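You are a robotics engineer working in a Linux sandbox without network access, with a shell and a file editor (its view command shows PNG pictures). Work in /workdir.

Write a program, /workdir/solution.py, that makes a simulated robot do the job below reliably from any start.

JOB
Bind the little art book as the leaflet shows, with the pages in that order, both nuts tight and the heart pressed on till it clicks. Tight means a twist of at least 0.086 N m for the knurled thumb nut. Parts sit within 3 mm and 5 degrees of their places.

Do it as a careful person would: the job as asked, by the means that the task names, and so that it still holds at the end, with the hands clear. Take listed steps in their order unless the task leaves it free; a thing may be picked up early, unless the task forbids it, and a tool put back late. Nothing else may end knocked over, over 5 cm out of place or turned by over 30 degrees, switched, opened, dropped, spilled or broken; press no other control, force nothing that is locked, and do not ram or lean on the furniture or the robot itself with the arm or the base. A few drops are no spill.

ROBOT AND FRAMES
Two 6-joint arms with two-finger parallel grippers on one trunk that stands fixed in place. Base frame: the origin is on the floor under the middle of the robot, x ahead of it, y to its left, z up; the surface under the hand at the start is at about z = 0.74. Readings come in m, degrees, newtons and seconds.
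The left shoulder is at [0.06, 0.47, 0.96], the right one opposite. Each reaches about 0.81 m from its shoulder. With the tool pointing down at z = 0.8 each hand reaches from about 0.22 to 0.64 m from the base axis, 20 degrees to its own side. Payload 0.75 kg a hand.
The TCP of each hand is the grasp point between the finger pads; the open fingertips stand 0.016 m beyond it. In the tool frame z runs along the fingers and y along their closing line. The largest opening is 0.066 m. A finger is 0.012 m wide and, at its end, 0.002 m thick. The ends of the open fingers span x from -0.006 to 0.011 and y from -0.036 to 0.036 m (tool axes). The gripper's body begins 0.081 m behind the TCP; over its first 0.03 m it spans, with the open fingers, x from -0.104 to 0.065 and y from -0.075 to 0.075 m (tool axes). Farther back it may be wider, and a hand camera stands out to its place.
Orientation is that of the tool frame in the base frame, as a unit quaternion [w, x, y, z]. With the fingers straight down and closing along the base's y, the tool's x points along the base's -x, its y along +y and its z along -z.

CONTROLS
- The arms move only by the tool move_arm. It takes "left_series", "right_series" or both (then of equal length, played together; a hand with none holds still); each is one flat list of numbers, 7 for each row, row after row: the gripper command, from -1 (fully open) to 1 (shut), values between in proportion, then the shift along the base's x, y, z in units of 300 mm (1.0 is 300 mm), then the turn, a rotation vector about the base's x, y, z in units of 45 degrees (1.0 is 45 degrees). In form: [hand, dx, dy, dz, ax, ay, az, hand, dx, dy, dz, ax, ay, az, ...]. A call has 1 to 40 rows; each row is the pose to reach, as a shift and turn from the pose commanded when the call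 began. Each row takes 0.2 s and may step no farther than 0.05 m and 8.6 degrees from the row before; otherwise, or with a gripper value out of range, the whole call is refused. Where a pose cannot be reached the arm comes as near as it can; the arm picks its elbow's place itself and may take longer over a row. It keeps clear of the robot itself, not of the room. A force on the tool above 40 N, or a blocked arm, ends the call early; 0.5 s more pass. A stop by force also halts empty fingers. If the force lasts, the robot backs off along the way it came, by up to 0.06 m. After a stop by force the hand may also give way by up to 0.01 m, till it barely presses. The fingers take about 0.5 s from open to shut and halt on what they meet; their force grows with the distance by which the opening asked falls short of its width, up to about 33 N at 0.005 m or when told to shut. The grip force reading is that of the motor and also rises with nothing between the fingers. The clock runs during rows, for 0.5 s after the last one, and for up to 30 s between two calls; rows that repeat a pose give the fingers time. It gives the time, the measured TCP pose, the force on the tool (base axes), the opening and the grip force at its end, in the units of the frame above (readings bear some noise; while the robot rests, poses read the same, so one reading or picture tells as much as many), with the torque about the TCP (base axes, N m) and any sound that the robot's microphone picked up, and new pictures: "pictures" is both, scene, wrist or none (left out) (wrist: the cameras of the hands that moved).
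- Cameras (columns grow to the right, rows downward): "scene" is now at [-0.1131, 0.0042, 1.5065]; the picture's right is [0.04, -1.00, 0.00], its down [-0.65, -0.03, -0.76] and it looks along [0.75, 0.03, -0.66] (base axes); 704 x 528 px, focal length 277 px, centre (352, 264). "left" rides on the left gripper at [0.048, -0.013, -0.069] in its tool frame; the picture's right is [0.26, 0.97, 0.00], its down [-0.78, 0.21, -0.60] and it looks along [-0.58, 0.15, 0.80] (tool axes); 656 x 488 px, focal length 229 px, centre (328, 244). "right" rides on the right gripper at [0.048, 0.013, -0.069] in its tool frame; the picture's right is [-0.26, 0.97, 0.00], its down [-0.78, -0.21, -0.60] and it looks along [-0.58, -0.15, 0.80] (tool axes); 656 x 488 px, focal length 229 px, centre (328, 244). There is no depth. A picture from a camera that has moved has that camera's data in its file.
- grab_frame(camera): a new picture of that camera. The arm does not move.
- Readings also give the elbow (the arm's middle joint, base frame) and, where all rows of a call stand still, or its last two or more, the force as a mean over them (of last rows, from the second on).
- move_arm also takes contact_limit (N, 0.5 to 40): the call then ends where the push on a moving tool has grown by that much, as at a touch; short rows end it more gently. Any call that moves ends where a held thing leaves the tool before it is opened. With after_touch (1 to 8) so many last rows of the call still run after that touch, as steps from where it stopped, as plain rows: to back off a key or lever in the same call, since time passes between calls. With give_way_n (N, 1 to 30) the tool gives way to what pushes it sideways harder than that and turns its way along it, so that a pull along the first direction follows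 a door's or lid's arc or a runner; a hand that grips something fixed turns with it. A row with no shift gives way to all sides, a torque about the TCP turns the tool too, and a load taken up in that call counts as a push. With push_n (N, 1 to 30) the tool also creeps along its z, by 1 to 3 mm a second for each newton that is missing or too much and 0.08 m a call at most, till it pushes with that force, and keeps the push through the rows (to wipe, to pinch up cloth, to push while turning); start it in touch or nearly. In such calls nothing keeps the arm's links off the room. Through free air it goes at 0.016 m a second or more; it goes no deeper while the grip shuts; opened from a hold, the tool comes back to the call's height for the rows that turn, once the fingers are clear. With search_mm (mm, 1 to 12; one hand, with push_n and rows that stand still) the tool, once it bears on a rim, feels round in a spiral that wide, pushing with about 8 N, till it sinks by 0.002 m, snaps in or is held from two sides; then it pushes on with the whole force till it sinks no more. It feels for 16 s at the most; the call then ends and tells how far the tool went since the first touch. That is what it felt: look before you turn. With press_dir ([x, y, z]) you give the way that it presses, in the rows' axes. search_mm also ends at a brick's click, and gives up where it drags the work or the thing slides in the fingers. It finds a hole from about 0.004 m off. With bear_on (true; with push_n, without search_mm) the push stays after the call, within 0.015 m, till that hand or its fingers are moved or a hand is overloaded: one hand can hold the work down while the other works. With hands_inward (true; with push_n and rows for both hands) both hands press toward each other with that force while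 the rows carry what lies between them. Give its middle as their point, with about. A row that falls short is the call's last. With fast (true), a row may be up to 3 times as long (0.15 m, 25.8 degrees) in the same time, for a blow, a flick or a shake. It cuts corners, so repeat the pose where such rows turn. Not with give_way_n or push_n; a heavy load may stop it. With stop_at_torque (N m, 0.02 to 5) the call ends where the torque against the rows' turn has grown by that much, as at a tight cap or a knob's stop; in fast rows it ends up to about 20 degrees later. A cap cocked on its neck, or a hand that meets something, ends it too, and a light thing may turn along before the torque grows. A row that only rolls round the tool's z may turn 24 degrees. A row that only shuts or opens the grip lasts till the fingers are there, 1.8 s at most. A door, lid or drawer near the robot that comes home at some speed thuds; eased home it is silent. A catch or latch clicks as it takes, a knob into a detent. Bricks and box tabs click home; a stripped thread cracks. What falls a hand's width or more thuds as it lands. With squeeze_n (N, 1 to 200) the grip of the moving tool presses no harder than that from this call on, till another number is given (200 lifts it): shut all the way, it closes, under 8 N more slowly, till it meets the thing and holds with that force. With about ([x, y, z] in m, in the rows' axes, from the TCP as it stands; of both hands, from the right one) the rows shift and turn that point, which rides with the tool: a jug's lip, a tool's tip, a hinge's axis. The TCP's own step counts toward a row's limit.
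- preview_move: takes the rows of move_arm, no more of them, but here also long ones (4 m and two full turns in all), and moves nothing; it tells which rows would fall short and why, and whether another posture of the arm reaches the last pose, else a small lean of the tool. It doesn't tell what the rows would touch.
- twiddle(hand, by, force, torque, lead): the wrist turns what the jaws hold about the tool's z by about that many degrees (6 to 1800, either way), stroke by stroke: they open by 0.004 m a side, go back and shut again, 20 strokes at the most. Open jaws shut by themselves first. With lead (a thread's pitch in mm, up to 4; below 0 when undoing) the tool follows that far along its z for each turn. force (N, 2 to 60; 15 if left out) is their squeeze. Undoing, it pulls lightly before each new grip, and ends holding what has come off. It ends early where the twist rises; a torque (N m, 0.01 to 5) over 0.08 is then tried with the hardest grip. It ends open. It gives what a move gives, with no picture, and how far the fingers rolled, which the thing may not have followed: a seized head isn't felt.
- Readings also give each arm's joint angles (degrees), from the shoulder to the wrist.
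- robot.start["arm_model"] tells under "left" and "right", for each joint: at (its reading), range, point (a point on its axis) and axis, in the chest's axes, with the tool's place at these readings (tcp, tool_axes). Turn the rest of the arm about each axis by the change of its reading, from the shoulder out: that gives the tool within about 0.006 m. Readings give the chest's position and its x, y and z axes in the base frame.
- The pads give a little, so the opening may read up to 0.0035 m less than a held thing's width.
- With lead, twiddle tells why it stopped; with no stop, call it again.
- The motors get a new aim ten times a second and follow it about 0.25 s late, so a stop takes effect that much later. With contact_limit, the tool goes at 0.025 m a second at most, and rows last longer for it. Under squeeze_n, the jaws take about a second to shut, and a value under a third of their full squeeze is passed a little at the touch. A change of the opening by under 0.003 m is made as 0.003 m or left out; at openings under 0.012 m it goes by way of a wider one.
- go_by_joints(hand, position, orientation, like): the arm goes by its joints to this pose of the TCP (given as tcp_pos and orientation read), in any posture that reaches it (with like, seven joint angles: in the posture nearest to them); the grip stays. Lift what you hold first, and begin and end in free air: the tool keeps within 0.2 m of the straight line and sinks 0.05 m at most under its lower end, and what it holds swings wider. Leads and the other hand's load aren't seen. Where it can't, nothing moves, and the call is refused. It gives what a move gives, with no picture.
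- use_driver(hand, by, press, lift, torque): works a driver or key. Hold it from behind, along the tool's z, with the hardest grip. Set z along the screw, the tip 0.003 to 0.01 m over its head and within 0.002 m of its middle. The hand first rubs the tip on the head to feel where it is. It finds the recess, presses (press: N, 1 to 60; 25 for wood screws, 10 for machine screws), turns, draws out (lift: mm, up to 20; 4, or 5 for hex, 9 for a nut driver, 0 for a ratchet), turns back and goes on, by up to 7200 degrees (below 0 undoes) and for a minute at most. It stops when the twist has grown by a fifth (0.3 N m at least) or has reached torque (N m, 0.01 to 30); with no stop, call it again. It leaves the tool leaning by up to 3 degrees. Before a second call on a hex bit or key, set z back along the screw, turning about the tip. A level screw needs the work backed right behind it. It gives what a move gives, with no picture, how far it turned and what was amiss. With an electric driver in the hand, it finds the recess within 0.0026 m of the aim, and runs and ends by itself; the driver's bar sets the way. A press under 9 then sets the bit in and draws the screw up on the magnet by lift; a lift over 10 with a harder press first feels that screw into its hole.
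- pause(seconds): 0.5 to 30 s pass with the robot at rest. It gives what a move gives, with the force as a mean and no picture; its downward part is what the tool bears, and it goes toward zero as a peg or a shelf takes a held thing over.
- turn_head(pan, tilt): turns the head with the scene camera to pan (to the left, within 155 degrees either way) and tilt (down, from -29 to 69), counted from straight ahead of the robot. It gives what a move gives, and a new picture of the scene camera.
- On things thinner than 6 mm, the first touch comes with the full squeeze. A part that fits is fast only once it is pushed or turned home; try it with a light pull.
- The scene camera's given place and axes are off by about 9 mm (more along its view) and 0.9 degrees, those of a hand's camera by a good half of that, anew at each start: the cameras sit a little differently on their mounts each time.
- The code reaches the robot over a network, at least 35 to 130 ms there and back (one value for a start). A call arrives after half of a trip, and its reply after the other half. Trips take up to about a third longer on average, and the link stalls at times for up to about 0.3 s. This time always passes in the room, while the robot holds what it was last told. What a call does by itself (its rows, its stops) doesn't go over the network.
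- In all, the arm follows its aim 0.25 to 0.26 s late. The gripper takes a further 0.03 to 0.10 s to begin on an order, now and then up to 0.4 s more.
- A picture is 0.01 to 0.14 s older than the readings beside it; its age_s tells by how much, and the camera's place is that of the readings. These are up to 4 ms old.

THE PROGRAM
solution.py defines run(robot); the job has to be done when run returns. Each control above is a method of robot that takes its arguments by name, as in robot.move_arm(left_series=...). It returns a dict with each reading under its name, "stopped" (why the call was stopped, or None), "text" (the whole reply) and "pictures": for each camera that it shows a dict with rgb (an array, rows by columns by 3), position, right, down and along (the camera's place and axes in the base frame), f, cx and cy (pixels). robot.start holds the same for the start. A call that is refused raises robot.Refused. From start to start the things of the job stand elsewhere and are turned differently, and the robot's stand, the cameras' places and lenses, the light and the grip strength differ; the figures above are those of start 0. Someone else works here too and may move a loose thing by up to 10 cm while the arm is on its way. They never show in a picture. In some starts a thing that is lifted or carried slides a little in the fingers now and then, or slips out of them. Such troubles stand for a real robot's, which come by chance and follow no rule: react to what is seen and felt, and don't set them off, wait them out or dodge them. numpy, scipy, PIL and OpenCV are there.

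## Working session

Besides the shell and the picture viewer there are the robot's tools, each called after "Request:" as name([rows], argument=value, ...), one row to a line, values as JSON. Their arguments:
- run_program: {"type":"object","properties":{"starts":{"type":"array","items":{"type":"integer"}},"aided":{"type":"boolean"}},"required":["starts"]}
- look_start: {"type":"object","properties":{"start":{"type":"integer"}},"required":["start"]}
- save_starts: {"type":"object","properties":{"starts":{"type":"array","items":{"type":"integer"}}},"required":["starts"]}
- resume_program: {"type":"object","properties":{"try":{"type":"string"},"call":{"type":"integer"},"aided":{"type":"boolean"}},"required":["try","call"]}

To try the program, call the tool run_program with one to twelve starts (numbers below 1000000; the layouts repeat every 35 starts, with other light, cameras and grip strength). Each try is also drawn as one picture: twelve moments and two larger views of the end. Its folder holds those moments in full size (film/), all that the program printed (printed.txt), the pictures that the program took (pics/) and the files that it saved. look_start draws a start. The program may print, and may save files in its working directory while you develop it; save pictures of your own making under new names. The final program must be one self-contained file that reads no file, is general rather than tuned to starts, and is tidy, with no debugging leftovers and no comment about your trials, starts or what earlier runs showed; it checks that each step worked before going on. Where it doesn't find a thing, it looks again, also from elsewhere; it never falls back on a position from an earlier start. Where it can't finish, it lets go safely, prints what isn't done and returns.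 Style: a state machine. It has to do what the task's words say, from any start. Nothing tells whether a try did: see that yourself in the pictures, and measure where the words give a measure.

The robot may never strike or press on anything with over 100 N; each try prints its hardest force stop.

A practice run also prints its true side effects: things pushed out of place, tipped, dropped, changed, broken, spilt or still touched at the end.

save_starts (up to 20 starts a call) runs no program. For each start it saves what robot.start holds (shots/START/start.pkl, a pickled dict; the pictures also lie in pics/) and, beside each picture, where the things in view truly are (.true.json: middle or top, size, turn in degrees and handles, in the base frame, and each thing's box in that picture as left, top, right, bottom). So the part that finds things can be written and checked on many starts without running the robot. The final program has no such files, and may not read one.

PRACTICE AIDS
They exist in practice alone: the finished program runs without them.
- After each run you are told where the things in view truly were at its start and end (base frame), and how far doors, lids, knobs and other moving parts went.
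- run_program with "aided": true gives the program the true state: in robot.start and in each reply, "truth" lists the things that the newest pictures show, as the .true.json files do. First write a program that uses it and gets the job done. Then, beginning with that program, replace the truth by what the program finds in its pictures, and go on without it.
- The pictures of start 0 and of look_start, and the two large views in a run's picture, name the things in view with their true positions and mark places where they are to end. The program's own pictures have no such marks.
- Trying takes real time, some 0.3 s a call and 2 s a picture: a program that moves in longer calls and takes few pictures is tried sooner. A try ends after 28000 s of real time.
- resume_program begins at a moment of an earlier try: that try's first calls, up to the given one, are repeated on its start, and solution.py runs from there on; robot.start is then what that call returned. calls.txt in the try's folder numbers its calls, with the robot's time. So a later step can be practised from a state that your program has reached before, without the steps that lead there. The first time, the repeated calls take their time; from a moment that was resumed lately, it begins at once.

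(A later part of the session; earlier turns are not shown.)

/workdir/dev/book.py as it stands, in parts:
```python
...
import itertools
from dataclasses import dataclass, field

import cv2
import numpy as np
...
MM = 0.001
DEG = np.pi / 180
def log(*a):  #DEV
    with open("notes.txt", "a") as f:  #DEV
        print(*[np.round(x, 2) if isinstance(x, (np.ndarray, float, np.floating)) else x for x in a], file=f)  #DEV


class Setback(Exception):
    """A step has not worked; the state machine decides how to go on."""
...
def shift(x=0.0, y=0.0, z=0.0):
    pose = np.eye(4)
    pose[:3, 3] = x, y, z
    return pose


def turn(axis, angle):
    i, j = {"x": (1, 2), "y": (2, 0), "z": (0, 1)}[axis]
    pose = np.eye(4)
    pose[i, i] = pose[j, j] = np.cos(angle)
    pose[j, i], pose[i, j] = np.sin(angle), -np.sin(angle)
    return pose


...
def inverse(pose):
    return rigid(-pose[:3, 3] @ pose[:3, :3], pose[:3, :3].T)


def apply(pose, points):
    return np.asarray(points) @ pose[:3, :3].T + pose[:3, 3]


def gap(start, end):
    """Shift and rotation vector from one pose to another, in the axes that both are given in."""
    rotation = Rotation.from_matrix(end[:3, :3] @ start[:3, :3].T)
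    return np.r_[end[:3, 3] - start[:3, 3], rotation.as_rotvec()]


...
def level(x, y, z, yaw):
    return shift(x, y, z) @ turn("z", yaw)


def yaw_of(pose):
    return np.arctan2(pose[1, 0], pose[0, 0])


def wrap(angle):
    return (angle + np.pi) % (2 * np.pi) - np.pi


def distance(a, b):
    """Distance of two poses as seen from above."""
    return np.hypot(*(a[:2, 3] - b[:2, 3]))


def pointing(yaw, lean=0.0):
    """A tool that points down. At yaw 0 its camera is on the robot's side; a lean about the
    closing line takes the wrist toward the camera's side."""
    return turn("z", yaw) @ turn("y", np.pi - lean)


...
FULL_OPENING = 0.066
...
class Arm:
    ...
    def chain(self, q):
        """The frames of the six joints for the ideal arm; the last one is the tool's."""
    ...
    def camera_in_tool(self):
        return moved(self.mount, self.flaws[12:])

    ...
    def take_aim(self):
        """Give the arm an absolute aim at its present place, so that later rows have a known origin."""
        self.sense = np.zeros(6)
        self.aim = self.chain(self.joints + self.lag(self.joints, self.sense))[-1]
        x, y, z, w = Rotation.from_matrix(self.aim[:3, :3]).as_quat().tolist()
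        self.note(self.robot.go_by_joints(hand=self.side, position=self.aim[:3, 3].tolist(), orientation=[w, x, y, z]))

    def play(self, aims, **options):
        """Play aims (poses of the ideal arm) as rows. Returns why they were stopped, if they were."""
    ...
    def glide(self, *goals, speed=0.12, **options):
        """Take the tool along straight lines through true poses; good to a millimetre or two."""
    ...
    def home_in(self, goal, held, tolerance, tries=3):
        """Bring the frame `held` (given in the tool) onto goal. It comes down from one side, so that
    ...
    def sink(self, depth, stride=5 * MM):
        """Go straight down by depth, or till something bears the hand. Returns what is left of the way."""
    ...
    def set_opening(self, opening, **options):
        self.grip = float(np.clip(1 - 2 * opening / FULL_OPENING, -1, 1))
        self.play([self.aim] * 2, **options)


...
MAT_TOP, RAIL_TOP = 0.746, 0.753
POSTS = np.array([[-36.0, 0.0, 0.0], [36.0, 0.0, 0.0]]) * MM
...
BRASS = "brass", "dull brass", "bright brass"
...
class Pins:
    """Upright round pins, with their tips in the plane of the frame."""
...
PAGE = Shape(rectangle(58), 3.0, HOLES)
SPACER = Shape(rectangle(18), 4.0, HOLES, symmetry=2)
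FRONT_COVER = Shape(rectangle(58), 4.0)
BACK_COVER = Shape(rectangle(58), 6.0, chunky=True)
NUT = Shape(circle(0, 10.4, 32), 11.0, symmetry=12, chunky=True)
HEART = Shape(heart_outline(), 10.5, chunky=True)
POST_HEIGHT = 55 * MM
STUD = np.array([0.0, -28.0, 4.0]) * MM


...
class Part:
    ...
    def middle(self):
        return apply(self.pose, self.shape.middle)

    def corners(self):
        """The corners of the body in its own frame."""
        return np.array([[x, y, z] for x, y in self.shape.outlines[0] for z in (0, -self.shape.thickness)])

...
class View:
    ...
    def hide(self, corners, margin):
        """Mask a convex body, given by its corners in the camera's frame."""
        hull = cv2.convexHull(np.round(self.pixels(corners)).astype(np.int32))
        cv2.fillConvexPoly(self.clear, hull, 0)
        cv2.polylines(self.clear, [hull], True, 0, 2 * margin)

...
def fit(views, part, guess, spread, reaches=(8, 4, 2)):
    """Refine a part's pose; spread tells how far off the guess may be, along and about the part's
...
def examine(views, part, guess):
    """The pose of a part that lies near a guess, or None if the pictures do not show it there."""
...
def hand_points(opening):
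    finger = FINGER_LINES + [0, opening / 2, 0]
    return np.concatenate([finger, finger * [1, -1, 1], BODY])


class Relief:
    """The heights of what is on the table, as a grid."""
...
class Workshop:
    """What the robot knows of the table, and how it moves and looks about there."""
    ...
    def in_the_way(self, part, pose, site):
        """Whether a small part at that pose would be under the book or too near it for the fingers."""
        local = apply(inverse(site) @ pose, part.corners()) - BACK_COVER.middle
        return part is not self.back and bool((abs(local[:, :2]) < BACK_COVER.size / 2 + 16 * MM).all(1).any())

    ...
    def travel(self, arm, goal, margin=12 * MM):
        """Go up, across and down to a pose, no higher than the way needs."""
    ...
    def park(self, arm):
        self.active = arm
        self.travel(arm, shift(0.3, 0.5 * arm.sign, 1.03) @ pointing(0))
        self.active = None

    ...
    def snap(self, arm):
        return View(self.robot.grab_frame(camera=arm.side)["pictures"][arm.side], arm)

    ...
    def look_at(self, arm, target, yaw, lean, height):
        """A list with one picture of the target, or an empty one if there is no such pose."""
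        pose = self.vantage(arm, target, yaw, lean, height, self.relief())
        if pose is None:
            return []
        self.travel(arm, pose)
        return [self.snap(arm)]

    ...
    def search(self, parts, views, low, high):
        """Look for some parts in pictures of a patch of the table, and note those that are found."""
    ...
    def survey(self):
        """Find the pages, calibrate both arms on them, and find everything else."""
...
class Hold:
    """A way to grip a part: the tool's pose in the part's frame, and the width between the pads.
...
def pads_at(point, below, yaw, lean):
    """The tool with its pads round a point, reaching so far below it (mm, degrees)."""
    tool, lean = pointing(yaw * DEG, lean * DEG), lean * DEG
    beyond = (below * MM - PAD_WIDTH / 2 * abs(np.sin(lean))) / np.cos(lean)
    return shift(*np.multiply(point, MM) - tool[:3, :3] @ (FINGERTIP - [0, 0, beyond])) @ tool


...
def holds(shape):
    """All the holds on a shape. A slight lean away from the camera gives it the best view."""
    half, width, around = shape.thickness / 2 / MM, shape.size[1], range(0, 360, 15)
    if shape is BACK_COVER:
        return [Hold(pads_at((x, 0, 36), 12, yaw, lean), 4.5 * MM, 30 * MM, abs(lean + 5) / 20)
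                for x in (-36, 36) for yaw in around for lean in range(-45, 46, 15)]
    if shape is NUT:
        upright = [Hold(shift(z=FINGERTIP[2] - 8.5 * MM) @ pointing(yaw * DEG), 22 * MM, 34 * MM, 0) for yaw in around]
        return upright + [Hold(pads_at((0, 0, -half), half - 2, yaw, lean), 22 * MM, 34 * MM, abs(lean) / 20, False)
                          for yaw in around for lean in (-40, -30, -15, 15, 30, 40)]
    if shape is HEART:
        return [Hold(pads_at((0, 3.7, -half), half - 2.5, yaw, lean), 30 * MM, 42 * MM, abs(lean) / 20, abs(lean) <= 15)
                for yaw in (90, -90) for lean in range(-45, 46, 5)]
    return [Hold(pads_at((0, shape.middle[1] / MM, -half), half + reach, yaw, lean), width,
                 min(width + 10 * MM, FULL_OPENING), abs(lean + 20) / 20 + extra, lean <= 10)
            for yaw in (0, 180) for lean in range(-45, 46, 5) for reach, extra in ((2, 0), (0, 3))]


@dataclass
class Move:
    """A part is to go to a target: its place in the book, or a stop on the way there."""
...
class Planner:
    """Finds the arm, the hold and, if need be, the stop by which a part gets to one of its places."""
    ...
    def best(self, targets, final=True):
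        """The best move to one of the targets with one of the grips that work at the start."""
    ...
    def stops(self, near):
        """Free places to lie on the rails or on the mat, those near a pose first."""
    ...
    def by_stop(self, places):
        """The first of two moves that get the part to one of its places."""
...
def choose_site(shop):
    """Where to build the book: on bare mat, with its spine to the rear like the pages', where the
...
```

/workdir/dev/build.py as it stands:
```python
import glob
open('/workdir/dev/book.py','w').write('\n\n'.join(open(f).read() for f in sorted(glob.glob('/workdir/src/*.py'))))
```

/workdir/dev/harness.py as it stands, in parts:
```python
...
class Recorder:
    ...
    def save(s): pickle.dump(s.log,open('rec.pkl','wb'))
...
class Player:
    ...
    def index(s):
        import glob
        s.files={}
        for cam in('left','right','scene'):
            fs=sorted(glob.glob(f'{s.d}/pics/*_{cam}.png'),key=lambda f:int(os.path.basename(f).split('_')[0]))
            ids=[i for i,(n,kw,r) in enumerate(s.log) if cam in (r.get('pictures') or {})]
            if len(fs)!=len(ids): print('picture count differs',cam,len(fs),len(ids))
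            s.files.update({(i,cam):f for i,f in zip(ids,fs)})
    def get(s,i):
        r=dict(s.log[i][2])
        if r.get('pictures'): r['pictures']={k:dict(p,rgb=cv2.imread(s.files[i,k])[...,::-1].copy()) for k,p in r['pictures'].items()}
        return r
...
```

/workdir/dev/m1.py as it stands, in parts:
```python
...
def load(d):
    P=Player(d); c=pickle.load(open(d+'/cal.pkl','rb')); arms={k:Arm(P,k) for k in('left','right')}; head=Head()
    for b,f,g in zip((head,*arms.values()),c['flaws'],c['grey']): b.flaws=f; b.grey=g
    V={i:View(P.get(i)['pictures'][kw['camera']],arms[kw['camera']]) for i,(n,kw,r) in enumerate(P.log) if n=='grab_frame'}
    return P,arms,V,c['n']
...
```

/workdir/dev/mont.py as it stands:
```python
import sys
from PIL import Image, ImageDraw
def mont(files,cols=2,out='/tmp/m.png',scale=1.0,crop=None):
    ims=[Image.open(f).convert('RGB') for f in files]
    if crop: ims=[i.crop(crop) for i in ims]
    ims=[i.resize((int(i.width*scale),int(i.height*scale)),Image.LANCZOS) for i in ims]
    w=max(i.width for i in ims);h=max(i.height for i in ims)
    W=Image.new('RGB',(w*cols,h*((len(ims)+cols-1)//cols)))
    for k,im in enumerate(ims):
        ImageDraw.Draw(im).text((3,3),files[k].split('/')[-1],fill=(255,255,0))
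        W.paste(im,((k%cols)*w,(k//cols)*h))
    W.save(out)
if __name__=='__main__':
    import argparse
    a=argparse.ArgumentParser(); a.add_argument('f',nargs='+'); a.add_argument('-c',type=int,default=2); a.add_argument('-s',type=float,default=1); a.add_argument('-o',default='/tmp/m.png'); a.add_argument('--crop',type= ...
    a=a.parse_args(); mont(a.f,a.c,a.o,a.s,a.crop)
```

```bash
cd /workdir; python3 - <<'E'
p='src/f_plan.py'; s=open(p).read()
a=s.index('    if shape is HEART:'); b=s.index('    return [Hold(pads_at((0, shape.middle')
s=s[:a]+'''    if shape is HEART:
        result = []
        for yaw in 90, -90, 45, -45, 135, -135:
            closing, outline = turn("z", yaw * DEG)[:2, 1], shape.outlines[0]
            ends = outline[[np.argmin(outline @ closing), np.argmax(outline @ closing)]]
            width, across = np.ptp(ends @ closing), abs(yaw) == 90
            result += [Hold(pads_at((*ends.mean(0) / MM, -half), half - 2.5, yaw, lean), width, width + 12 * MM,
                            abs(lean) / 20 + (not across), across and abs(lean) <= 15) for lean in range(-45, 46, 5)]
        return result
'''+s[b:]
open(p,'w').write(s)
p='src/a_core.py'; s=open(p).read()
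s=s.replace('from dataclasses import dataclass, field\n','from dataclasses import dataclass\nfrom enum import Enum, auto\n')
s+='''
    def squeeze(self, force):
        self.grip = 1.0
        self.play([self.aim] * 2, squeeze_n=force)
'''
open(p,'w').write(s)
p='src/b_parts.py'; s=open(p).read()
s=s.replace('''POST_HEIGHT = 55 * MM
''','''POST_HEIGHT = 55 * MM
POST_TIPS = Pins(POSTS, 2.4 * MM, 5 * MM)
''')
open(p,'w').write(s)
E
cat > src/g_job.py <<'E'
# ---------------------------------------------------------------------------------------------
# The job
# ---------------------------------------------------------------------------------------------

class State(Enum):
    SURVEY = auto()
    PLAN = auto()
    LOOK = auto()
    SEARCH = auto()
    DRAG = auto()
    PICK = auto()
    SET_DOWN = auto()
    THREAD = auto()
    SCREW = auto()
    PRESS = auto()
    DONE = auto()


RELEASE_HEIGHT = 3 * MM
UP = np.array([0, 0, 1.0])


class Binder(Workshop):
    """The states of the job; each does one step, checks it, and names the next state."""

    def __init__(self, robot):
        super().__init__(robot)
        self.move = self.site = None

    def do_survey(self):
        self.survey()
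        self.site = choose_site(self)
        log("site", apply(self.site, BACK_COVER.middle) * 1000)  #DEV
        return State.PLAN

    @property
    def stack_top(self):
        """The frame between the posts on top of the boards that are bound so far."""
        return self.back.pose @ shift(z=sum(part.shape.thickness for part in self.bound[1:16]))

    def next_parts(self):
        """The parts of which one has to be moved next, and the places that it may go to."""
        if len(self.bound) == 1:
            for part in (*self.nuts, self.heart):
                if self.in_the_way(part, part.pose, self.site):
                    return [part], None
            if distance(self.back.pose, self.site) > 10 * MM or abs(gap(self.back.pose, self.site)[5]) > 10 * DEG:
                return [self.back], [self.site]
        order = [*itertools.chain(*(([page], self.spacers) for page in self.pages)), [self.front], self.nuts, self.nuts,
                 [self.heart]]
        parts = [part for part in order[len(self.bound) - 1] if part in self.loose]
        shape, seat = parts[0].shape, self.stack_top @ shift(z=parts[0].shape.thickness)
        if shape is NUT:
            return parts, [seat @ shift(*POSTS[2 - len(parts)]) @ turn("z", yaw * DEG) for yaw in range(0, 360, 15)]
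        if shape is HEART:
            return parts, [seat @ shift(*STUD[:2])]
        return parts, [seat @ level(0, 0, RELEASE_HEIGHT, k * np.pi) for k in range(shape.symmetry)]

    def do_plan(self):
        if not self.loose:
            return State.DONE
        parts, places = self.next_parts()
        planners = [Planner(self, part) for part in parts]
        if places is None:
            moves = [planners[0].best(list(itertools.islice(planners[0].stops(parts[0].pose), 40)), False)]
        else:
            moves = [planner.best(places) for planner in planners]
            moves = moves if any(moves) else [planner.by_stop(places) for planner in planners]
        self.move = min(filter(None, moves), key=lambda move: move.cost, default=None)
        if self.move is None:
            self.part = min(parts, key=lambda part: part.middle[0])
            return State.DRAG
        self.part = self.move.part
        log("PLAN", self.part.name, self.move.arm.side, "final" if self.move.final else "stop", self.part.middle * 1000, self.move.target[:3, 3] * 1000, self.move.cost)  #DEV
        return State.LOOK

    def close_views(self, arm, target, tool):
        """Two pictures of a point, taken with the hand turned about as in that pose."""
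        yaw, lean = np.arctan2(-tool[0, 1], tool[1, 1]), min(np.arcsin(tool[2, 0]), 10 * DEG)
        return [view for side, height in ((1, 0.15), (-1, 0.135))
                for view in self.look_at(arm, target + side * 25 * MM * tool[:3, 1], yaw, lean, height)]

    def do_look(self):
        part, arm, hold = self.part, self.move.arm, self.move.hold
        arm.set_opening(FULL_OPENING)
        expected = part.pose
        pose = examine(self.close_views(arm, part.middle, expected @ hold.tool), part, expected)
        if pose is None:
            return State.SEARCH
        part.pose = pose
        step = gap(expected, pose)
        log("  seen", step[:3] * 1000, step[3:] / DEG)  #DEV
        return State.PLAN if np.linalg.norm(step[:3]) > 5 * MM or abs(step[5]) > 10 * DEG else State.PICK

    def do_pick(self):
        part, arm, hold = self.part, self.move.arm, self.move.hold
        tool = part.pose @ hold.tool
        lowest = apply(tool, hand_points(hold.opening))[:, 2].min()
        depth = max(part.pose[2, 3] - lowest, 0) + 2 * MM if part is not self.back else 6 * MM
        arm.set_opening(hold.opening)
        self.travel(arm, shift(z=depth + 30 * MM) @ tool)
        if arm.home_in(shift(z=depth) @ tool, np.eye(4), 1.2 * MM) > 2.5 * MM:
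            raise Setback("the hand does not come to rest over the " + part.name)
        left = arm.sink(arm.tool[2, 3] - tool[2, 3])
        log("  sunk", left * 1000, gap(arm.tool, tool)[:3] * 1000)  #DEV
        if left > 2 * MM:
            raise Setback("the fingers do not get round the " + part.name)
        arm.squeeze(15 if part.shape in (PAGE, SPACER, FRONT_COVER) else 30)
        log("  gripped", arm.opening * 1000, arm.reply[arm.side + "_gripper_force"], gap(arm.tool, tool)[:3] * 1000)  #DEV
        held = inverse(arm.tool) @ part.pose
        self.load[arm] = part, shift(y=(inverse(hold.tool) - held)[1, 3]) @ held
        arm.glide(shift(z=30 * MM) @ arm.tool, speed=0.06)
        log("  lifted", arm.opening * 1000, arm.reply["stopped"])  #DEV
        if not -4 * MM < arm.opening - hold.width < 2.5 * MM:
            raise Setback("the " + part.name + " is not in the hand")
        if not self.move.final or part is self.back:
            return State.SET_DOWN
        return {NUT: State.SCREW, HEART: State.PRESS}.get(part.shape, State.THREAD)

    def in_hand(self, arm, view):
        """Measure how the carried part sits in the fingers. Returns how far it was from where it was thought to be."""
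        part, held = self.load[arm]
        tool = view.camera @ inverse(arm.camera_in_tool())
        free = np.array([3 * MM, 3 * MM, 3 * MM, 0.06, 0.1, 1e-4 if part.shape is NUT else 0.06])
        pose, count, share = fit([view], part, tool @ held, free, (20, 12, 6, 3, 2))
        step = gap(tool @ held, pose)
        log("  in hand", count, share, step[:3] * 1000, step[3:] / DEG)  #DEV
        if count < 12 or share < 0.4:
            raise Setback("the " + part.name + " does not show in the hand")
        self.load[arm] = part, inverse(tool) @ pose
        view.hide(apply(inverse(view.camera) @ pose, part.corners()), 3)
        return step

    def let_go(self, arm, pose):
        part, _ = self.load.pop(arm)
        arm.set_opening(self.move.hold.opening)
        part.pose = pose
        arm.glide(shift(z=max(25 * MM, self.tips[2, 3] - arm.tool[2, 3] + 25 * MM)) @ arm.tool, speed=0.08)

    def do_set_down(self):
        part, arm, target = self.part, self.move.arm, self.move.target
        self.travel(arm, shift(z=35 * MM) @ target @ inverse(self.load[arm][1]))
        if part is not self.back:
            self.in_hand(arm, self.snap(arm))
        held = self.load[arm][1]
        arm.home_in(shift(z=3 * MM) @ target, held, 2 * MM)
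        left = arm.sink((arm.tool @ held)[2, 3] - target[2, 3] + 0.5 * MM)
        log("  set down", left * 1000)  #DEV
        self.let_go(arm, target)
        if part is self.back:
            self.move.hold = holds(PAGE)[10]
            pose = examine(self.close_views(arm, part.middle, turn("z", yaw_of(target)) @ pointing((1 + arm.sign) / 2 * np.pi, -20 * DEG)), part, target)
            log("  back at", gap(target, pose)[:3] * 1000, gap(target, pose)[3:] / DEG)  #DEV
            part.pose = level(*pose[:2, 3], MAT_TOP + BACK_COVER.thickness, yaw_of(pose))
        return State.PLAN

    def find_posts(self, view):
        spread = np.array([4 * MM, 4 * MM, 1 * MM, 1e-4, 1e-4, 0.06])
        tips, count, share = fit([view], Part("posts", POST_TIPS, BRASS), self.tips, spread, (12, 8, 5, 3, 2))
        log("  posts", count, share, gap(self.tips, tips)[:3] * 1000, gap(self.tips, tips)[5] / DEG)  #DEV
        if count < 16:
            raise Setback("the posts do not show")
        change = level(*tips[:2, 3], self.back.pose[2, 3], yaw_of(tips)) @ inverse(self.back.pose)
        for part in self.bound:
            part.pose = change @ part.pose
        return tips

    def do_thread(self):
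        part, arm = self.part, self.move.arm
        facing = turn("z", np.pi * round(wrap(yaw_of(self.move.target) - yaw_of(self.back.pose)) / np.pi))
        over = facing @ shift(z=part.shape.thickness)
        tool = self.tips @ over @ inverse(self.load[arm][1])
        back = -np.sign(tool[:3, 0] @ self.tips[:3, 0])
        self.travel(arm, self.tips @ shift(45 * MM * back, -25 * MM, 25 * MM) @ over @ inverse(self.load[arm][1]))
        view = self.snap(arm)
        self.in_hand(arm, view)
        tips = self.find_posts(view)
        held = self.load[arm][1]
        arm.home_in(shift(z=2 * MM) @ tips @ over, held, 0.6 * MM)
        self.in_hand(arm, self.snap(arm))
        seat = self.stack_top @ over
        left = arm.sink(min(8 * MM, (arm.tool @ held)[2, 3] - seat[2, 3] - RELEASE_HEIGHT), 3 * MM)
        log("  entered", left * 1000, gap(arm.tool @ held, tips @ over)[:3] * 1000, arm.force)  #DEV
        step = self.in_hand(arm, self.snap(arm))
        if left > 2 * MM or np.linalg.norm(step[3:]) > 3 * DEG:
            raise Setback("the holes have missed the posts")
        left = arm.sink((arm.tool @ held)[2, 3] - seat[2, 3] - RELEASE_HEIGHT, 10 * MM)
        log("  lowered", left * 1000, gap(arm.tool @ held, seat)[:3] * 1000, arm.force)  #DEV
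        self.snap(arm)  #DEV
        self.let_go(arm, seat)
        self.snap(arm)  #DEV
        self.loose.remove(part)
        self.bound.append(part)
        return State.PLAN
E
cat > dev/drive.py <<'E'
"""dev only: runs the state machine with checkpoints, so that resume_program can go on from one."""
import sys; sys.path.insert(0,'/workdir/dev')
import book, pickle, traceback, os, io
from book import *
from harness import Recorder
SH={k:getattr(book,k) for k in('PAGE','SPACER','FRONT_COVER','BACK_COVER','NUT','HEART')}
class Pk(pickle.Pickler):
    def persistent_id(s,o):
        if isinstance(o,Recorder): return 'robot'
        if isinstance(o,Shape): return [k for k,v in SH.items() if v is o][0]
        if isinstance(o,Relief): return ('relief',__import__('zlib').compress(o.heights.tobytes(),1))
        if isinstance(o,State): return ('state',o.name)
def loads(b,robot):
    class U(pickle.Unpickler):
        def persistent_load(s,k):
            if k=='robot': return robot
            if k[0]=='state': return State[k[1]]
            if k[0]=='relief':
                r=Relief(); r.heights=np.frombuffer(__import__('zlib').decompress(k[1]),np.float32).reshape(r.heights.shape).copy(); return r
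            return SH[k]
    return U(io.BytesIO(b)).load()
def dumps(o):
    f=io.BytesIO(); Pk(f).dump(o); return f.getvalue()
def checkpoint(run,call,robot=None):
    return loads([b for n,s,b in pickle.load(open(f'/workdir/runs/{run}/ck.pkl','rb')) if n==call][-1],robot)
def drive(robot,resume=None,stop=lambda job,state:False,after=None):
    robot=Recorder(robot); base=0; cks=[]
    if resume: base=resume[1]; job,state=checkpoint(*resume,robot)
    else: job,state=Binder(robot),State.SURVEY
    try:
        while state is not State.DONE and not stop(job,state):
            state=job.step(state) if hasattr(job,'step') else getattr(job,'do_'+state.name.lower())()
            n=base+len(robot.log)-1; cks.append((n,state.name,dumps((job,state)))); log('@',n,state.name)
        if after: after(job)
    except Exception:
        log(traceback.format_exc()); print(traceback.format_exc()[-300:])
    finally:
        robot.save(); pickle.dump(cks,open('ck.pkl','wb'))
E
python3 dev/build.py; cat > solution.py <<'E'
import sys; sys.path.insert(0,'/workdir/dev')
from drive import *
def run(robot):
    drive(robot,stop=lambda j,s:len(j.bound)>=5)
E
```

```text
(no output)
```

Request:
run_program(starts=[14])

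```text
start 14: the program ran to its end; ended at 284 s after 165 calls; force stops 0; side effects: bind blue is still touched; picture: runs/016_start14/film.png
truly, at the start (base frame, m): back cover middle [0.446, 0.081, 0.777], turned 142.0 degrees; painted page middle [0.448, 0.263, 0.756], turned -88.0 degrees; spacer strip middle [0.308, -0.231, 0.755], turned -90.0 degrees; painted page middle [0.348, 0.408, 0.756], turned -92.0 degrees; spacer strip middle [0.354, -0.232, 0.755], turned -90.0 degrees; painted page middle [0.447, -0.087, 0.756], turned -88.0 degrees; spacer strip middle [0.4, -0.232, 0.755], turned -90.0 degrees; painted page middle [0.548, 0.408, 0.756], turned -92.0 degrees; spacer strip middle [0.446, -0.232, 0.755], turned -90.0 degrees; painted page middle [0.347, -0.087, 0.756], turned -88.0 degrees; spacer strip middle [0.492, -0.232, 0.755], turned -90.0 degrees; painted page middle [0.348, 0.263, 0.756], turned -92.0 degrees; spacer strip middle [0.538, -0.232, 0.755], turned -90.0 degrees; painted page middle [0.448, 0.408, 0.756], turned -88.0 degrees; spacer strip middle [0.584, -0.232, 0.755], turned -90.0 degrees; front cover middle [0.547, -0.087, 0.757], turned -90.0 degrees
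truly, at the end (base frame, m): back cover middle [0.329, 0.075, 0.777], turned -90.0 degrees; painted page middle [0.208, 0.039, 0.832], turned -89.0 degrees; spacer strip middle [0.308, -0.232, 0.755], turned -90.0 degrees; painted page middle [0.348, 0.408, 0.756], turned -92.0 degrees; spacer strip middle [0.354, -0.232, 0.755], turned -90.0 degrees; painted page middle [0.447, -0.087, 0.756], turned -88.0 degrees; spacer strip middle [0.4, -0.232, 0.755], turned -90.0 degrees; painted page middle [0.548, 0.408, 0.756], turned -92.0 degrees; spacer strip middle [0.446, -0.232, 0.755], turned -90.0 degrees; painted page middle [0.347, -0.087, 0.756], turned -88.0 degrees; spacer strip middle [0.492, -0.232, 0.755], turned -90.0 degrees; painted page middle [0.348, 0.263, 0.756], turned -92.0 degrees; spacer strip middle [0.538, -0.232, 0.755], turned -90.0 degrees; painted page middle [0.448, 0.408, 0.756], turned -88.0 degrees; spacer strip middle [0.584, -0.232, 0.755], turned -90.0 degrees; front cover middle [0.547, -0.087, 0.757], turned -90.0 degrees
, in call
    try: r=f(**kw)
           ~^^^^^^
           ~~~~~~~~~~~~^^
Refused: row 1 steps farther than a row can; nothing moved
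```

```bash
cd /workdir; sed -n '/^site/,$p' runs/016_start14/notes.txt | grep -v "  home " | head -70
```

```text
site [330.22  76.01 752.  ]
@ 78 PLAN
PLAN nut left stop [305.09 102.72 757.45] [330.52 177.01 757.  ] 0.16
@ 78 LOOK
   examine nut 2 47 0.73 3.56 [304.87 102.98 756.41] [-0.86 -1.8  -0.01]
  seen [-0.22  0.26 -1.04] [-2.58 -2.25 -0.05]
@ 84 PICK
    homed left 1.5 [ 2.21  0.16 -0.42] [-0.16 -0.19  0.05]
    homed left 1.5 [ 0.44  0.37 -0.04] [-0.09 -0.12  0.03]
  sunk -0.03 [ 1.   -0.24  0.03]
  gripped 19.7 25.3 [ 0.7  -0.54  0.25]
  lifted 19.7 None
@ 100 SET_DOWN
  in hand 18 1.0 [ 0.04 -0.59  1.79] [ 0.51 -0.33  0.  ]
    homed left 1.5 [ 0.93 -0.16  0.72] [-0.12 -0.19  0.09]
  set down 1.18
@ 112 PLAN
PLAN back cover left final [446.96  83.2  752.49] [350.22  75.95 752.  ] 0.47
@ 112 LOOK
   examine back cover 1 57 0.95 3.71 [435.23  66.95 752.2 ] [ -0.03   0.09 142.12]
  seen [ 0.59 -0.5  -0.  ] [-0.9   0.15  0.12]
@ 115 PICK
    homed left 2.5 [ 0.47 -0.02  0.49] [0.27 0.19 0.09]
  sunk 0.1 [ 0.48 -0.66 -0.1 ]
  gripped 3.8 25.8 [ 0.69 -0.74  0.61]
  lifted 3.8 None
@ 126 SET_DOWN
    homed left 2.7 [ 0.48  0.64 -0.02] [ 0.15  0.16 -0.17]
  set down 0.61
   examine back cover 2 120 0.92 3.87 [350.05  77.81 752.16] [  0.26  -0.15 -90.03]
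  back at [-0.17  1.86  0.16] [-0.15 -0.26  0.14]
@ 143 PLAN
PLAN blue page left final [448.97 265.47 756.  ] [350.05  77.81 758.  ] 0.0
@ 143 LOOK
   examine blue page 2 163 0.94 23.35 [468.97 265.85 755.61] [ -0.08  -0.08 -88.29]
  seen [ 0.   -0.22 -0.39] [-0.09  0.08  0.03]
@ 148 PICK
    homed left 1.7 [ 0.51  0.38 -0.22] [ 0.15 -0.02 -0.31]
  sunk -0.4 [ 0.3  -0.72  0.4 ]
  gripped 57.2 15.5 [ 0.32 -2.62  1.75]
  lifted 57.2 None
@ 159 THREAD
  in hand 74 0.92 [ 0.16  0.78 -0.33] [0.59 0.33 0.69]
  posts 27 0.79 [-0.45 -0.22 -0.19] -1.11
Traceback (most recent call last):
  File "/workdir/dev/drive.py", line 32, in drive
    state=job.step(state) if hasattr(job,'step') else getattr(job,'do_'+state.name.lower())()
                                                      ~~~~~~~~~~~~~~~~~~~~~~~~~~~~~~~~~~~~~^^
  File "/workdir/dev/book.py", line 1369, in do_thread
    arm.home_in(shift(z=2 * MM) @ tips @ over, held, 0.6 * MM)
    ~~~~~~~~~~~^^^^^^^^^^^^^^^^^^^^^^^^^^^^^^^^^^^^^^^^^^^^^^^
  File "/workdir/dev/book.py", line 318, in home_in
    if step[2] < -0.6 * MM and self.creep(step @ axes):
                               ~~~~~~~~~~^^^^^^^^^^^^^
  File "/workdir/dev/book.py", line 288, in creep
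    stopped = self.play([shift(*step * (k + 1) / rows) @ self.aim for k in range(rows)], **options)
  File "/workdir/dev/book.py", line 245, in play
    self.note(self.robot.move_arm(**{self.side + "_series": rows}, **options))
              ~~~~~~~~~~~~~~~~~~~^^^^^^^^^^^^^^^^^^^^^^^^^^^^^^^^^^^^^^^^^^^^
  File "/workdir/dev/harness.py", line 13, in call
    try: r=f(**kw)
           ~^^^^^^
Refused: row 1 steps farther than a row can; nothing moved
```

```bash
cd /workdir; sed -n '/@ 159/,/Traceback/p' runs/016_start14/notes.txt; tail -7 runs/016_start14/calls.txt; python3 - <<'E'
import pickle
L=pickle.load(open('runs/016_start14/rec.pkl','rb'))
for n,kw,r in L[-7:]: print(n,len(kw.get('left_series',[]))//7,r.get('stopped'),r.get('left_tcp_pos'),r.get('left_grip_width'),r.get('left_force'),r.get('left_joint angles'))
print(L[-4][2]['text'])
E
ls runs/016_start14/pics/*.png | tail -4; python3 dev/mont.py $(ls runs/016_start14/pics/*.png | tail -4) -c 2
```

```text
@ 159 THREAD
  in hand 74 0.92 [ 0.16  0.78 -0.33] [0.59 0.33 0.69]
  posts 27 0.79 [-0.45 -0.22 -0.19] -1.11
      home 1.4 [  28.06 -121.84  -19.26]
Traceback (most recent call last):
158 276.6 s move_arm
159 278.1 s move_arm
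160 281.7 s move_arm
161 281.8 s grab_frame
162 282.6 s move_arm
163 283.4 s move_arm
164 284.3 s move_arm
move_arm 4 None [0.4494, 0.2586, 0.7958] 0.0572 [-0.9, -0.1, -1.7] [36.2, 39.3, 0.0, 85.8, -18.6, 68.8, -45.5]
move_arm 21 None [0.2123, 0.0349, 0.8391] 0.0572 [-0.9, 5.6, 0.8] [73.9, 43.7, 0.0, 68.0, -7.3, 88.6, -16.0]
grab_frame 0 None None None None None
move_arm 17 None [0.2122, 0.0345, 0.8391] 0.0572 [-0.3, 4.2, 0.7] [73.9, 43.7, 0.0, 67.9, -7.3, 88.7, -16.0]
move_arm 17 None [0.2122, 0.0344, 0.8392] 0.0572 [0.0, 4.6, 0.2] [73.9, 43.8, 0.0, 67.9, -7.3, 88.7, -16.0]
move_arm 17 None [0.2122, 0.0344, 0.8392] 0.0572 [-0.2, 5.1, 0.2] [73.9, 43.8, 0.0, 67.9, -7.3, 88.7, -16.0]
move_arm 1 None None None None None
t: 282.6
left_tcp_pos: [0.2122, 0.0345, 0.8391]
left_orientation: [-0.124, 0.703, 0.687, 0.14]
left_force: [-0.3, 4.2, 0.7]
left_ft_torque: [-0.08, -0.03, -0.1]
left_grip_width: 0.0572
left_gripper_force: 15.4
left_joint angles: [73.9, 43.7, 0.0, 67.9, -7.3, 88.7, -16.0]
left_elbow: [0.1299, 0.2289, 1.136]
left hand out of reach, approached as far as the arm can: row 1 (row 1: the arm would meet the robot's body; short by 0.03 m and 0.0 degrees)
right_tcp_pos: [0.2995, -0.5081, 1.0334]
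right_orientation: [-0.001, -0.031, 0.999, -0.044]
right_force: [0.5, -0.1, -0.8]
right_ft_torque: [-0.01, -0.01, 0.01]
right_grip_width: 0.0659
right_gripper_force: 0.1
right_joint angles: [-4.9, -22.3, 0.0, 117.6, -5.0, 84.3, -8.1]
right_elbow: [0.002, -0.4649, 1.26]
left joints allow a turn about the tool's z of: [150.0, -10.0]
chest position: [0.0002, -0.0001, 0.9599]
chest axes: [[1.0, 0.0, 0.0], [0.0, 1.0, 0.0], [0.0, 0.0, 1.0]]
head pan, tilt: [8.0, 50.0]
runs/016_start14/pics/171_left.png
runs/016_start14/pics/174_left.png
runs/016_start14/pics/176_left.png
runs/016_start14/pics/191_left.png
```

View /tmp/m.png

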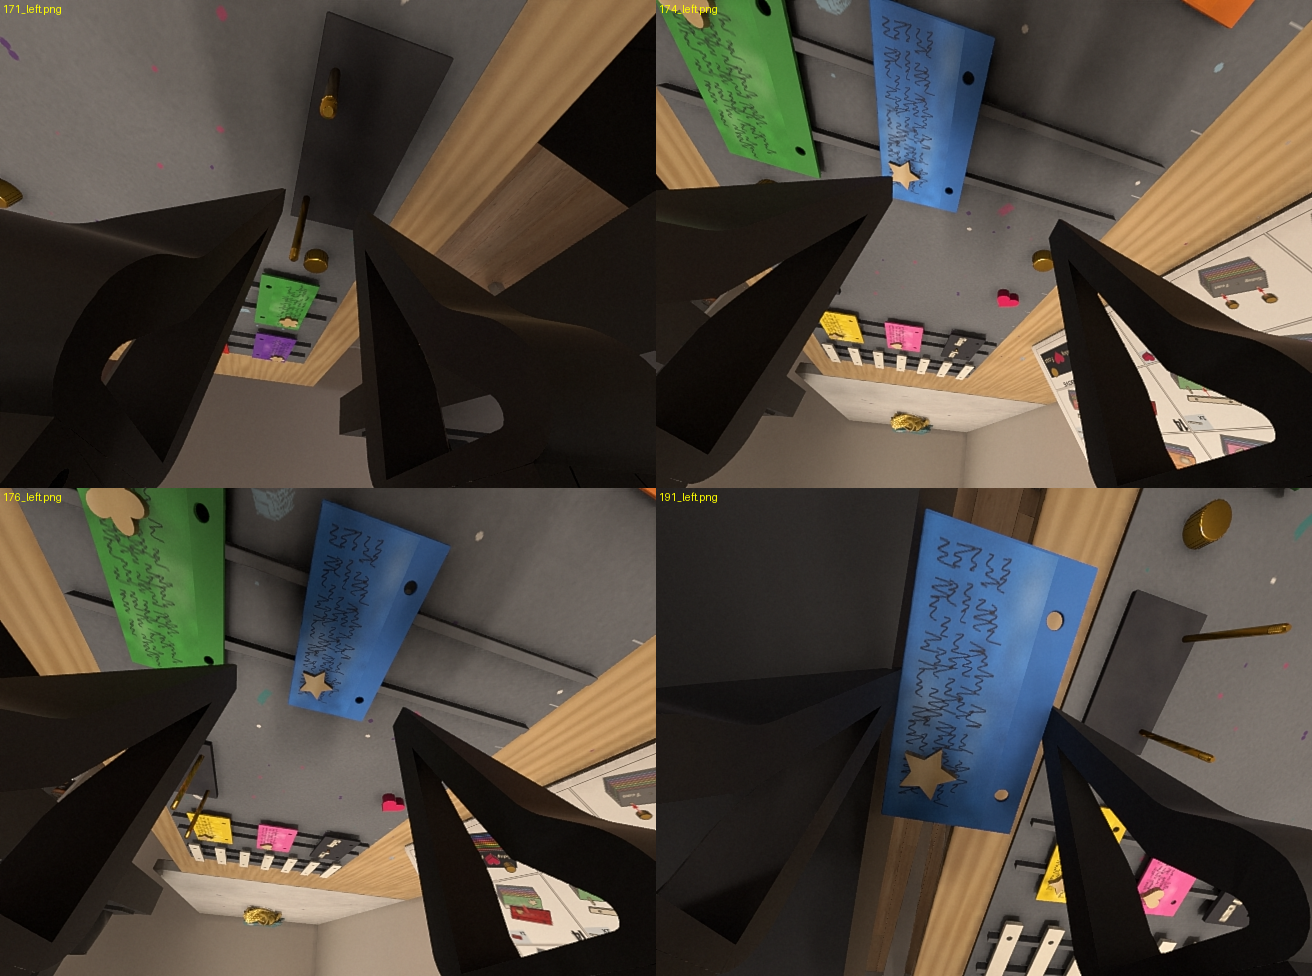

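```bash
cd /workdir; python3 - <<'E'
import pickle
L=pickle.load(open('runs/016_start14/rec.pkl','rb'))
print([k for k in L[160][2].keys() if not k.startswith(('left','right'))],[k for k in L[160][2].keys() if k.startswith('left')])
print([l for l in L[160][2]['text'].split('\n') if 'reach' in l])
import numpy as np
print((np.array(L[160][1]['left_series']).reshape(-1,7)[:,1:4]*300).round().T)
for i,(n,kw,r) in enumerate(L):
    if 'out of reach' in r.get('text',''): print(i,end=' ')
E
sed -i 's/min(np.arcsin(tool\[2, 0\]), 10 \* DEG)/min(-np.arcsin(tool[2, 0]), 10 * DEG)/' src/g_job.py; python3 dev/build.py
cat > solution.py <<'E'
import sys; sys.path.insert(0,'/workdir/dev')
from drive import *
import re
def run(robot):
    w=Workshop(robot)
    for a in w.arms: a.take_aim()
    for a in w.arms: w.park(a)
    first=True
    for a,y in((w.arms[0],.1),(w.arms[1],-.15),(w.arms[0],.4)):
      for yaw in(90,0,-90,45):
        for z in(.765,.8,.84,.88):
            out=[]
            for lean in(-40,-30,-20,-10,0,15,30):
                rows=[]; xs=np.arange(.4,.17,-.006)
                for x in xs:
                    st=gap(a.aim,shift(x,y,z)@pointing(a.sign*yaw*DEG,lean*DEG))/([.3]*3+[45*DEG]*3); rows+=[-1.]+st.round(5).tolist()
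                if y==.4 and yaw!=90: continue
                try: t=robot.preview_move(**{a.side+'_series':rows})['text']
                except robot.Refused as e: t=str(e)
                if first: log(t); first=False
                m=re.search(r'rows? (\d+)',t); out.append(int(xs[int(m.group(1))-1]*1000) if m else 0)
            if out: log(a.side,y,yaw,z,out)
E
```

```text
['stopped', 'text', 't', 'chest position', 'chest axes', 'head pan, tilt', 'pictures'] ['left_tcp_pos', 'left_orientation', 'left_force', 'left_ft_torque', 'left_grip_width', 'left_gripper_force', 'left_joint angles', 'left_elbow', 'left hand out of reach, approached as far as the arm can', "left joints allow a turn about the tool's z of"]
["left hand out of reach, approached as far as the arm can: row 15 (row 15: the arm would meet the robot's body; short by 0.003 m and 0.0 degrees)"]
[[ -15.  -41.  -72.  -97. -107. -106. -117. -131. -148. -168. -189. -209.
  -226. -240. -249. -252. -237. -212. -181. -156. -147.]
 [  -1.   -1.   -0.   -0.   -0.   -8.  -19.  -41.  -69. -101. -134. -166.
  -194. -215. -229. -234. -232. -232. -232. -231. -231.]
 [  -4.   -5.   -7.   -8.   -8.   -5.  -10.   -5.    1.    8.   15.   22.
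    28.   33.   36.   37.   37.   38.   38.   39.   39.]]
160 162 163 164 
```

Request:
run_program(starts=[14])

```text
start 14: the program ran to its end; ended at 32 s after 256 calls; force stops 0; side effects: none; picture: runs/017_start14/film.png
truly, at the start (base frame, m): back cover middle [0.446, 0.081, 0.777], turned 142.0 degrees; painted page middle [0.448, 0.263, 0.756], turned -88.0 degrees; spacer strip middle [0.308, -0.231, 0.755], turned -90.0 degrees; painted page middle [0.348, 0.408, 0.756], turned -92.0 degrees; spacer strip middle [0.354, -0.232, 0.755], turned -90.0 degrees; painted page middle [0.447, -0.087, 0.756], turned -88.0 degrees; spacer strip middle [0.4, -0.232, 0.755], turned -90.0 degrees; painted page middle [0.548, 0.408, 0.756], turned -92.0 degrees; spacer strip middle [0.446, -0.232, 0.755], turned -90.0 degrees; painted page middle [0.347, -0.087, 0.756], turned -88.0 degrees; spacer strip middle [0.492, -0.232, 0.755], turned -90.0 degrees; painted page middle [0.348, 0.263, 0.756], turned -92.0 degrees; spacer strip middle [0.538, -0.232, 0.755], turned -90.0 degrees; painted page middle [0.448, 0.408, 0.756], turned -88.0 degrees; spacer strip middle [0.584, -0.232, 0.755], turned -90.0 degrees; front cover middle [0.547, -0.087, 0.757], turned -90.0 degrees
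truly, at the end (base frame, m): back cover middle [0.446, 0.081, 0.777], turned 142.0 degrees; painted page middle [0.448, 0.263, 0.756], turned -88.0 degrees; spacer strip middle [0.308, -0.231, 0.755], turned -90.0 degrees; painted page middle [0.348, 0.408, 0.756], turned -92.0 degrees; spacer strip middle [0.354, -0.232, 0.755], turned -90.0 degrees; painted page middle [0.447, -0.087, 0.756], turned -88.0 degrees; spacer strip middle [0.4, -0.232, 0.755], turned -90.0 degrees; painted page middle [0.548, 0.408, 0.756], turned -92.0 degrees; spacer strip middle [0.446, -0.232, 0.755], turned -90.0 degrees; painted page middle [0.347, -0.087, 0.756], turned -88.0 degrees; spacer strip middle [0.492, -0.232, 0.755], turned -90.0 degrees; painted page middle [0.348, 0.263, 0.756], turned -92.0 degrees; spacer strip middle [0.538, -0.232, 0.755], turned -90.0 degrees; painted page middle [0.448, 0.408, 0.756], turned -88.0 degrees; spacer strip middle [0.584, -0.232, 0.755], turned -90.0 degrees; front cover middle [0.547, -0.087, 0.757], turned -90.0 degrees
```

```bash
cd /workdir; cut -c1-600 runs/017_start14/notes.txt
```

```text
left hand would fall short: row 26, 27, 28, 29, 30, 31, 32, 33, 34, 35, 36, 37, 38, 39 (row 26: the arm would meet the robot's body; short by 0.003 m and 0.0 degrees; no clear posture reaches the last pose from here)
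left 0.1 90 0.76 [249, 243, 243, 243, 231, 243, 243]
left 0.1 90 0.8 [231, 231, 231, 225, 225, 231, 231]
left 0.1 90 0.84 [213, 213, 213, 213, 207, 213, 213]
left 0.1 90 0.88 [0, 0, 0, 0, 0, 0, 0]
left 0.1 0 0.76 [400, 183, 183, 189, 225, 255, 267]
left 0.1 0 0.8 [189, 189, 189, 183, 189, 207, 261]
left 0.1 0 0.84 [189, 189, 189, 183, 183, 183, 183]
left 0.1 0 0.88 [0, 0, 0, 0, 0, 0, 0]
left 0.1 -90 0.76 [400, 243, 243, 243, 231, 243, 243]
left 0.1 -90 0.8 [400, 231, 231, 225, 225, 231, 231]
left 0.1 -90 0.84 [213, 213, 213, 213, 213, 213, 213]
left 0.1 -90 0.88 [400, 0, 0, 0, 0, 0, 0]
left 0.1 45 0.76 [207, 213, 219, 225, 231, 249, 267]
left 0.1 45 0.8 [207, 213, 213, 219, 225, 237, 249]
left 0.1 45 0.84 [207, 207, 207, 207, 207, 207, 207]
left 0.1 45 0.88 [0, 0, 0, 0, 0, 0, 0]
right -0.15 90 0.76 [249, 243, 243, 243, 231, 243, 243]
right -0.15 90 0.8 [231, 231, 231, 225, 225, 231, 231]
right -0.15 90 0.84 [213, 213, 213, 213, 207, 213, 213]
right -0.15 90 0.88 [0, 0, 0, 0, 0, 0, 0]
right -0.15 0 0.76 [183, 183, 183, 189, 225, 255, 267]
right -0.15 0 0.8 [189, 189, 183, 183, 189, 207, 261]
right -0.15 0 0.84 [189, 189, 183, 183, 183, 183, 183]
right -0.15 0 0.88 [0, 0, 0, 0, 0, 0, 0]
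right -0.15 -90 0.76 [249, 243, 243, 243, 231, 243, 243]
right -0.15 -90 0.8 [231, 231, 231, 225, 225, 231, 231]
right -0.15 -90 0.84 [213, 213, 213, 213, 213, 213, 213]
right -0.15 -90 0.88 [0, 0, 0, 0, 0, 0, 0]
right -0.15 45 0.76 [207, 213, 219, 225, 231, 249, 267]
right -0.15 45 0.8 [207, 213, 213, 219, 225, 237, 249]
right -0.15 45 0.84 [207, 207, 207, 207, 207, 207, 207]
right -0.15 45 0.88 [0, 0, 0, 0, 0, 0, 0]
left 0.4 90 0.76 [249, 243, 243, 243, 231, 243, 243]
left 0.4 90 0.8 [237, 237, 237, 237, 231, 231, 231]
left 0.4 90 0.84 [231, 225, 219, 219, 213, 213, 213]
left 0.4 90 0.88 [207, 207, 201, 195, 189, 189, 189]
```

```bash
cd /workdir; cat > solution.py <<'E'
import sys; sys.path.insert(0,'/workdir/dev')
from drive import *
import re
def run(robot):
    w=Workshop(robot)
    for a in w.arms: a.take_aim()
    for a in w.arms: w.park(a)
    a=w.arms[1]; y=-.15
    for actual,asked in((.066,.028),(.028,.028),(.028,.066),(.028,0)):
        a.set_opening(actual)
        for z in(.755,.765,.78,.8,.84):
            out=[]
            for lean in(-40,-30,-20,-10,0,15):
                rows=[]; xs=np.arange(.27,.19,-.002)
                for x in xs[:40]:
                    st=gap(a.aim,shift(x,y,z)@pointing(a.sign*90*DEG,lean*DEG))/([.3]*3+[45*DEG]*3); rows+=[1-2*asked/.066]+st.round(5).tolist()
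                t=robot.preview_move(**{a.side+'_series':rows})['text']
                m=re.search(r'rows? (\d+)',t); out.append(int(round(xs[int(m.group(1))-1]*1000)) if m else 0)
            log(actual*1000,asked*1000,z*1000,out)
E
```

```text
(no output)
```

Request:
run_program(starts=[15])

```text
start 15: the program ran to its end; ended at 25 s after 128 calls; force stops 0; side effects: none; picture: runs/018_start15/film.png
truly, at the start (base frame, m): back cover middle [0.522, 0.206, 0.777], turned 175.0 degrees; painted page middle [0.395, 0.326, 0.756], turned -91.0 degrees; spacer strip middle [0.232, -0.161, 0.755], turned -93.0 degrees; painted page middle [0.302, 0.476, 0.756], turned -95.0 degrees; spacer strip middle [0.277, -0.163, 0.755], turned -93.0 degrees; painted page middle [0.377, -0.023, 0.756], turned -91.0 degrees; spacer strip middle [0.323, -0.166, 0.755], turned -93.0 degrees; painted page middle [0.502, 0.466, 0.756], turned -95.0 degrees; spacer strip middle [0.369, -0.168, 0.755], turned -93.0 degrees; painted page middle [0.277, -0.018, 0.756], turned -91.0 degrees; spacer strip middle [0.415, -0.171, 0.755], turned -93.0 degrees; painted page middle [0.295, 0.331, 0.756], turned -95.0 degrees; spacer strip middle [0.461, -0.173, 0.755], turned -93.0 degrees; painted page middle [0.402, 0.471, 0.756], turned -91.0 degrees; spacer strip middle [0.507, -0.175, 0.755], turned -93.0 degrees; front cover middle [0.477, -0.028, 0.757], turned -93.0 degrees
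truly, at the end (base frame, m): back cover middle [0.522, 0.206, 0.777], turned 175.0 degrees; painted page middle [0.395, 0.326, 0.756], turned -91.0 degrees; spacer strip middle [0.232, -0.161, 0.755], turned -93.0 degrees; painted page middle [0.302, 0.476, 0.756], turned -95.0 degrees; spacer strip middle [0.277, -0.163, 0.755], turned -93.0 degrees; painted page middle [0.377, -0.023, 0.756], turned -91.0 degrees; spacer strip middle [0.323, -0.166, 0.755], turned -93.0 degrees; painted page middle [0.502, 0.466, 0.756], turned -95.0 degrees; spacer strip middle [0.369, -0.168, 0.755], turned -93.0 degrees; painted page middle [0.277, -0.018, 0.756], turned -91.0 degrees; spacer strip middle [0.415, -0.171, 0.755], turned -93.0 degrees; painted page middle [0.295, 0.331, 0.756], turned -95.0 degrees; spacer strip middle [0.461, -0.173, 0.755], turned -93.0 degrees; painted page middle [0.402, 0.471, 0.756], turned -91.0 degrees; spacer strip middle [0.507, -0.175, 0.755], turned -93.0 degrees; front cover middle [0.477, -0.028, 0.757], turned -93.0 degrees
```

```bash
cd /workdir; cut -c1-600 runs/018_start15/notes.txt
```

```text
66.0 28.0 755.0 [250, 250, 248, 248, 248, 248]
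66.0 28.0 765.0 [250, 248, 248, 248, 234, 248]
66.0 28.0 780.0 [250, 248, 234, 234, 234, 234]
66.0 28.0 800.0 [234, 234, 232, 232, 230, 232]
66.0 28.0 840.0 [214, 214, 214, 214, 212, 214]
28.0 28.0 755.0 [250, 250, 248, 248, 248, 248]
28.0 28.0 765.0 [250, 248, 248, 248, 216, 248]
28.0 28.0 780.0 [250, 248, 216, 214, 214, 214]
28.0 28.0 800.0 [214, 214, 214, 212, 212, 212]
28.0 28.0 840.0 [196, 196, 194, 194, 194, 196]
28.0 66.0 755.0 [250, 250, 248, 248, 248, 248]
28.0 66.0 765.0 [250, 248, 248, 248, 216, 248]
28.0 66.0 780.0 [250, 248, 216, 214, 214, 214]
28.0 66.0 800.0 [214, 214, 214, 212, 212, 212]
28.0 66.0 840.0 [196, 196, 194, 194, 194, 196]
28.0 0 755.0 [250, 250, 248, 248, 248, 248]
28.0 0 765.0 [250, 248, 248, 248, 216, 248]
28.0 0 780.0 [250, 248, 216, 214, 214, 214]
28.0 0 800.0 [214, 214, 214, 212, 212, 212]
28.0 0 840.0 [196, 196, 194, 194, 194, 196]
```

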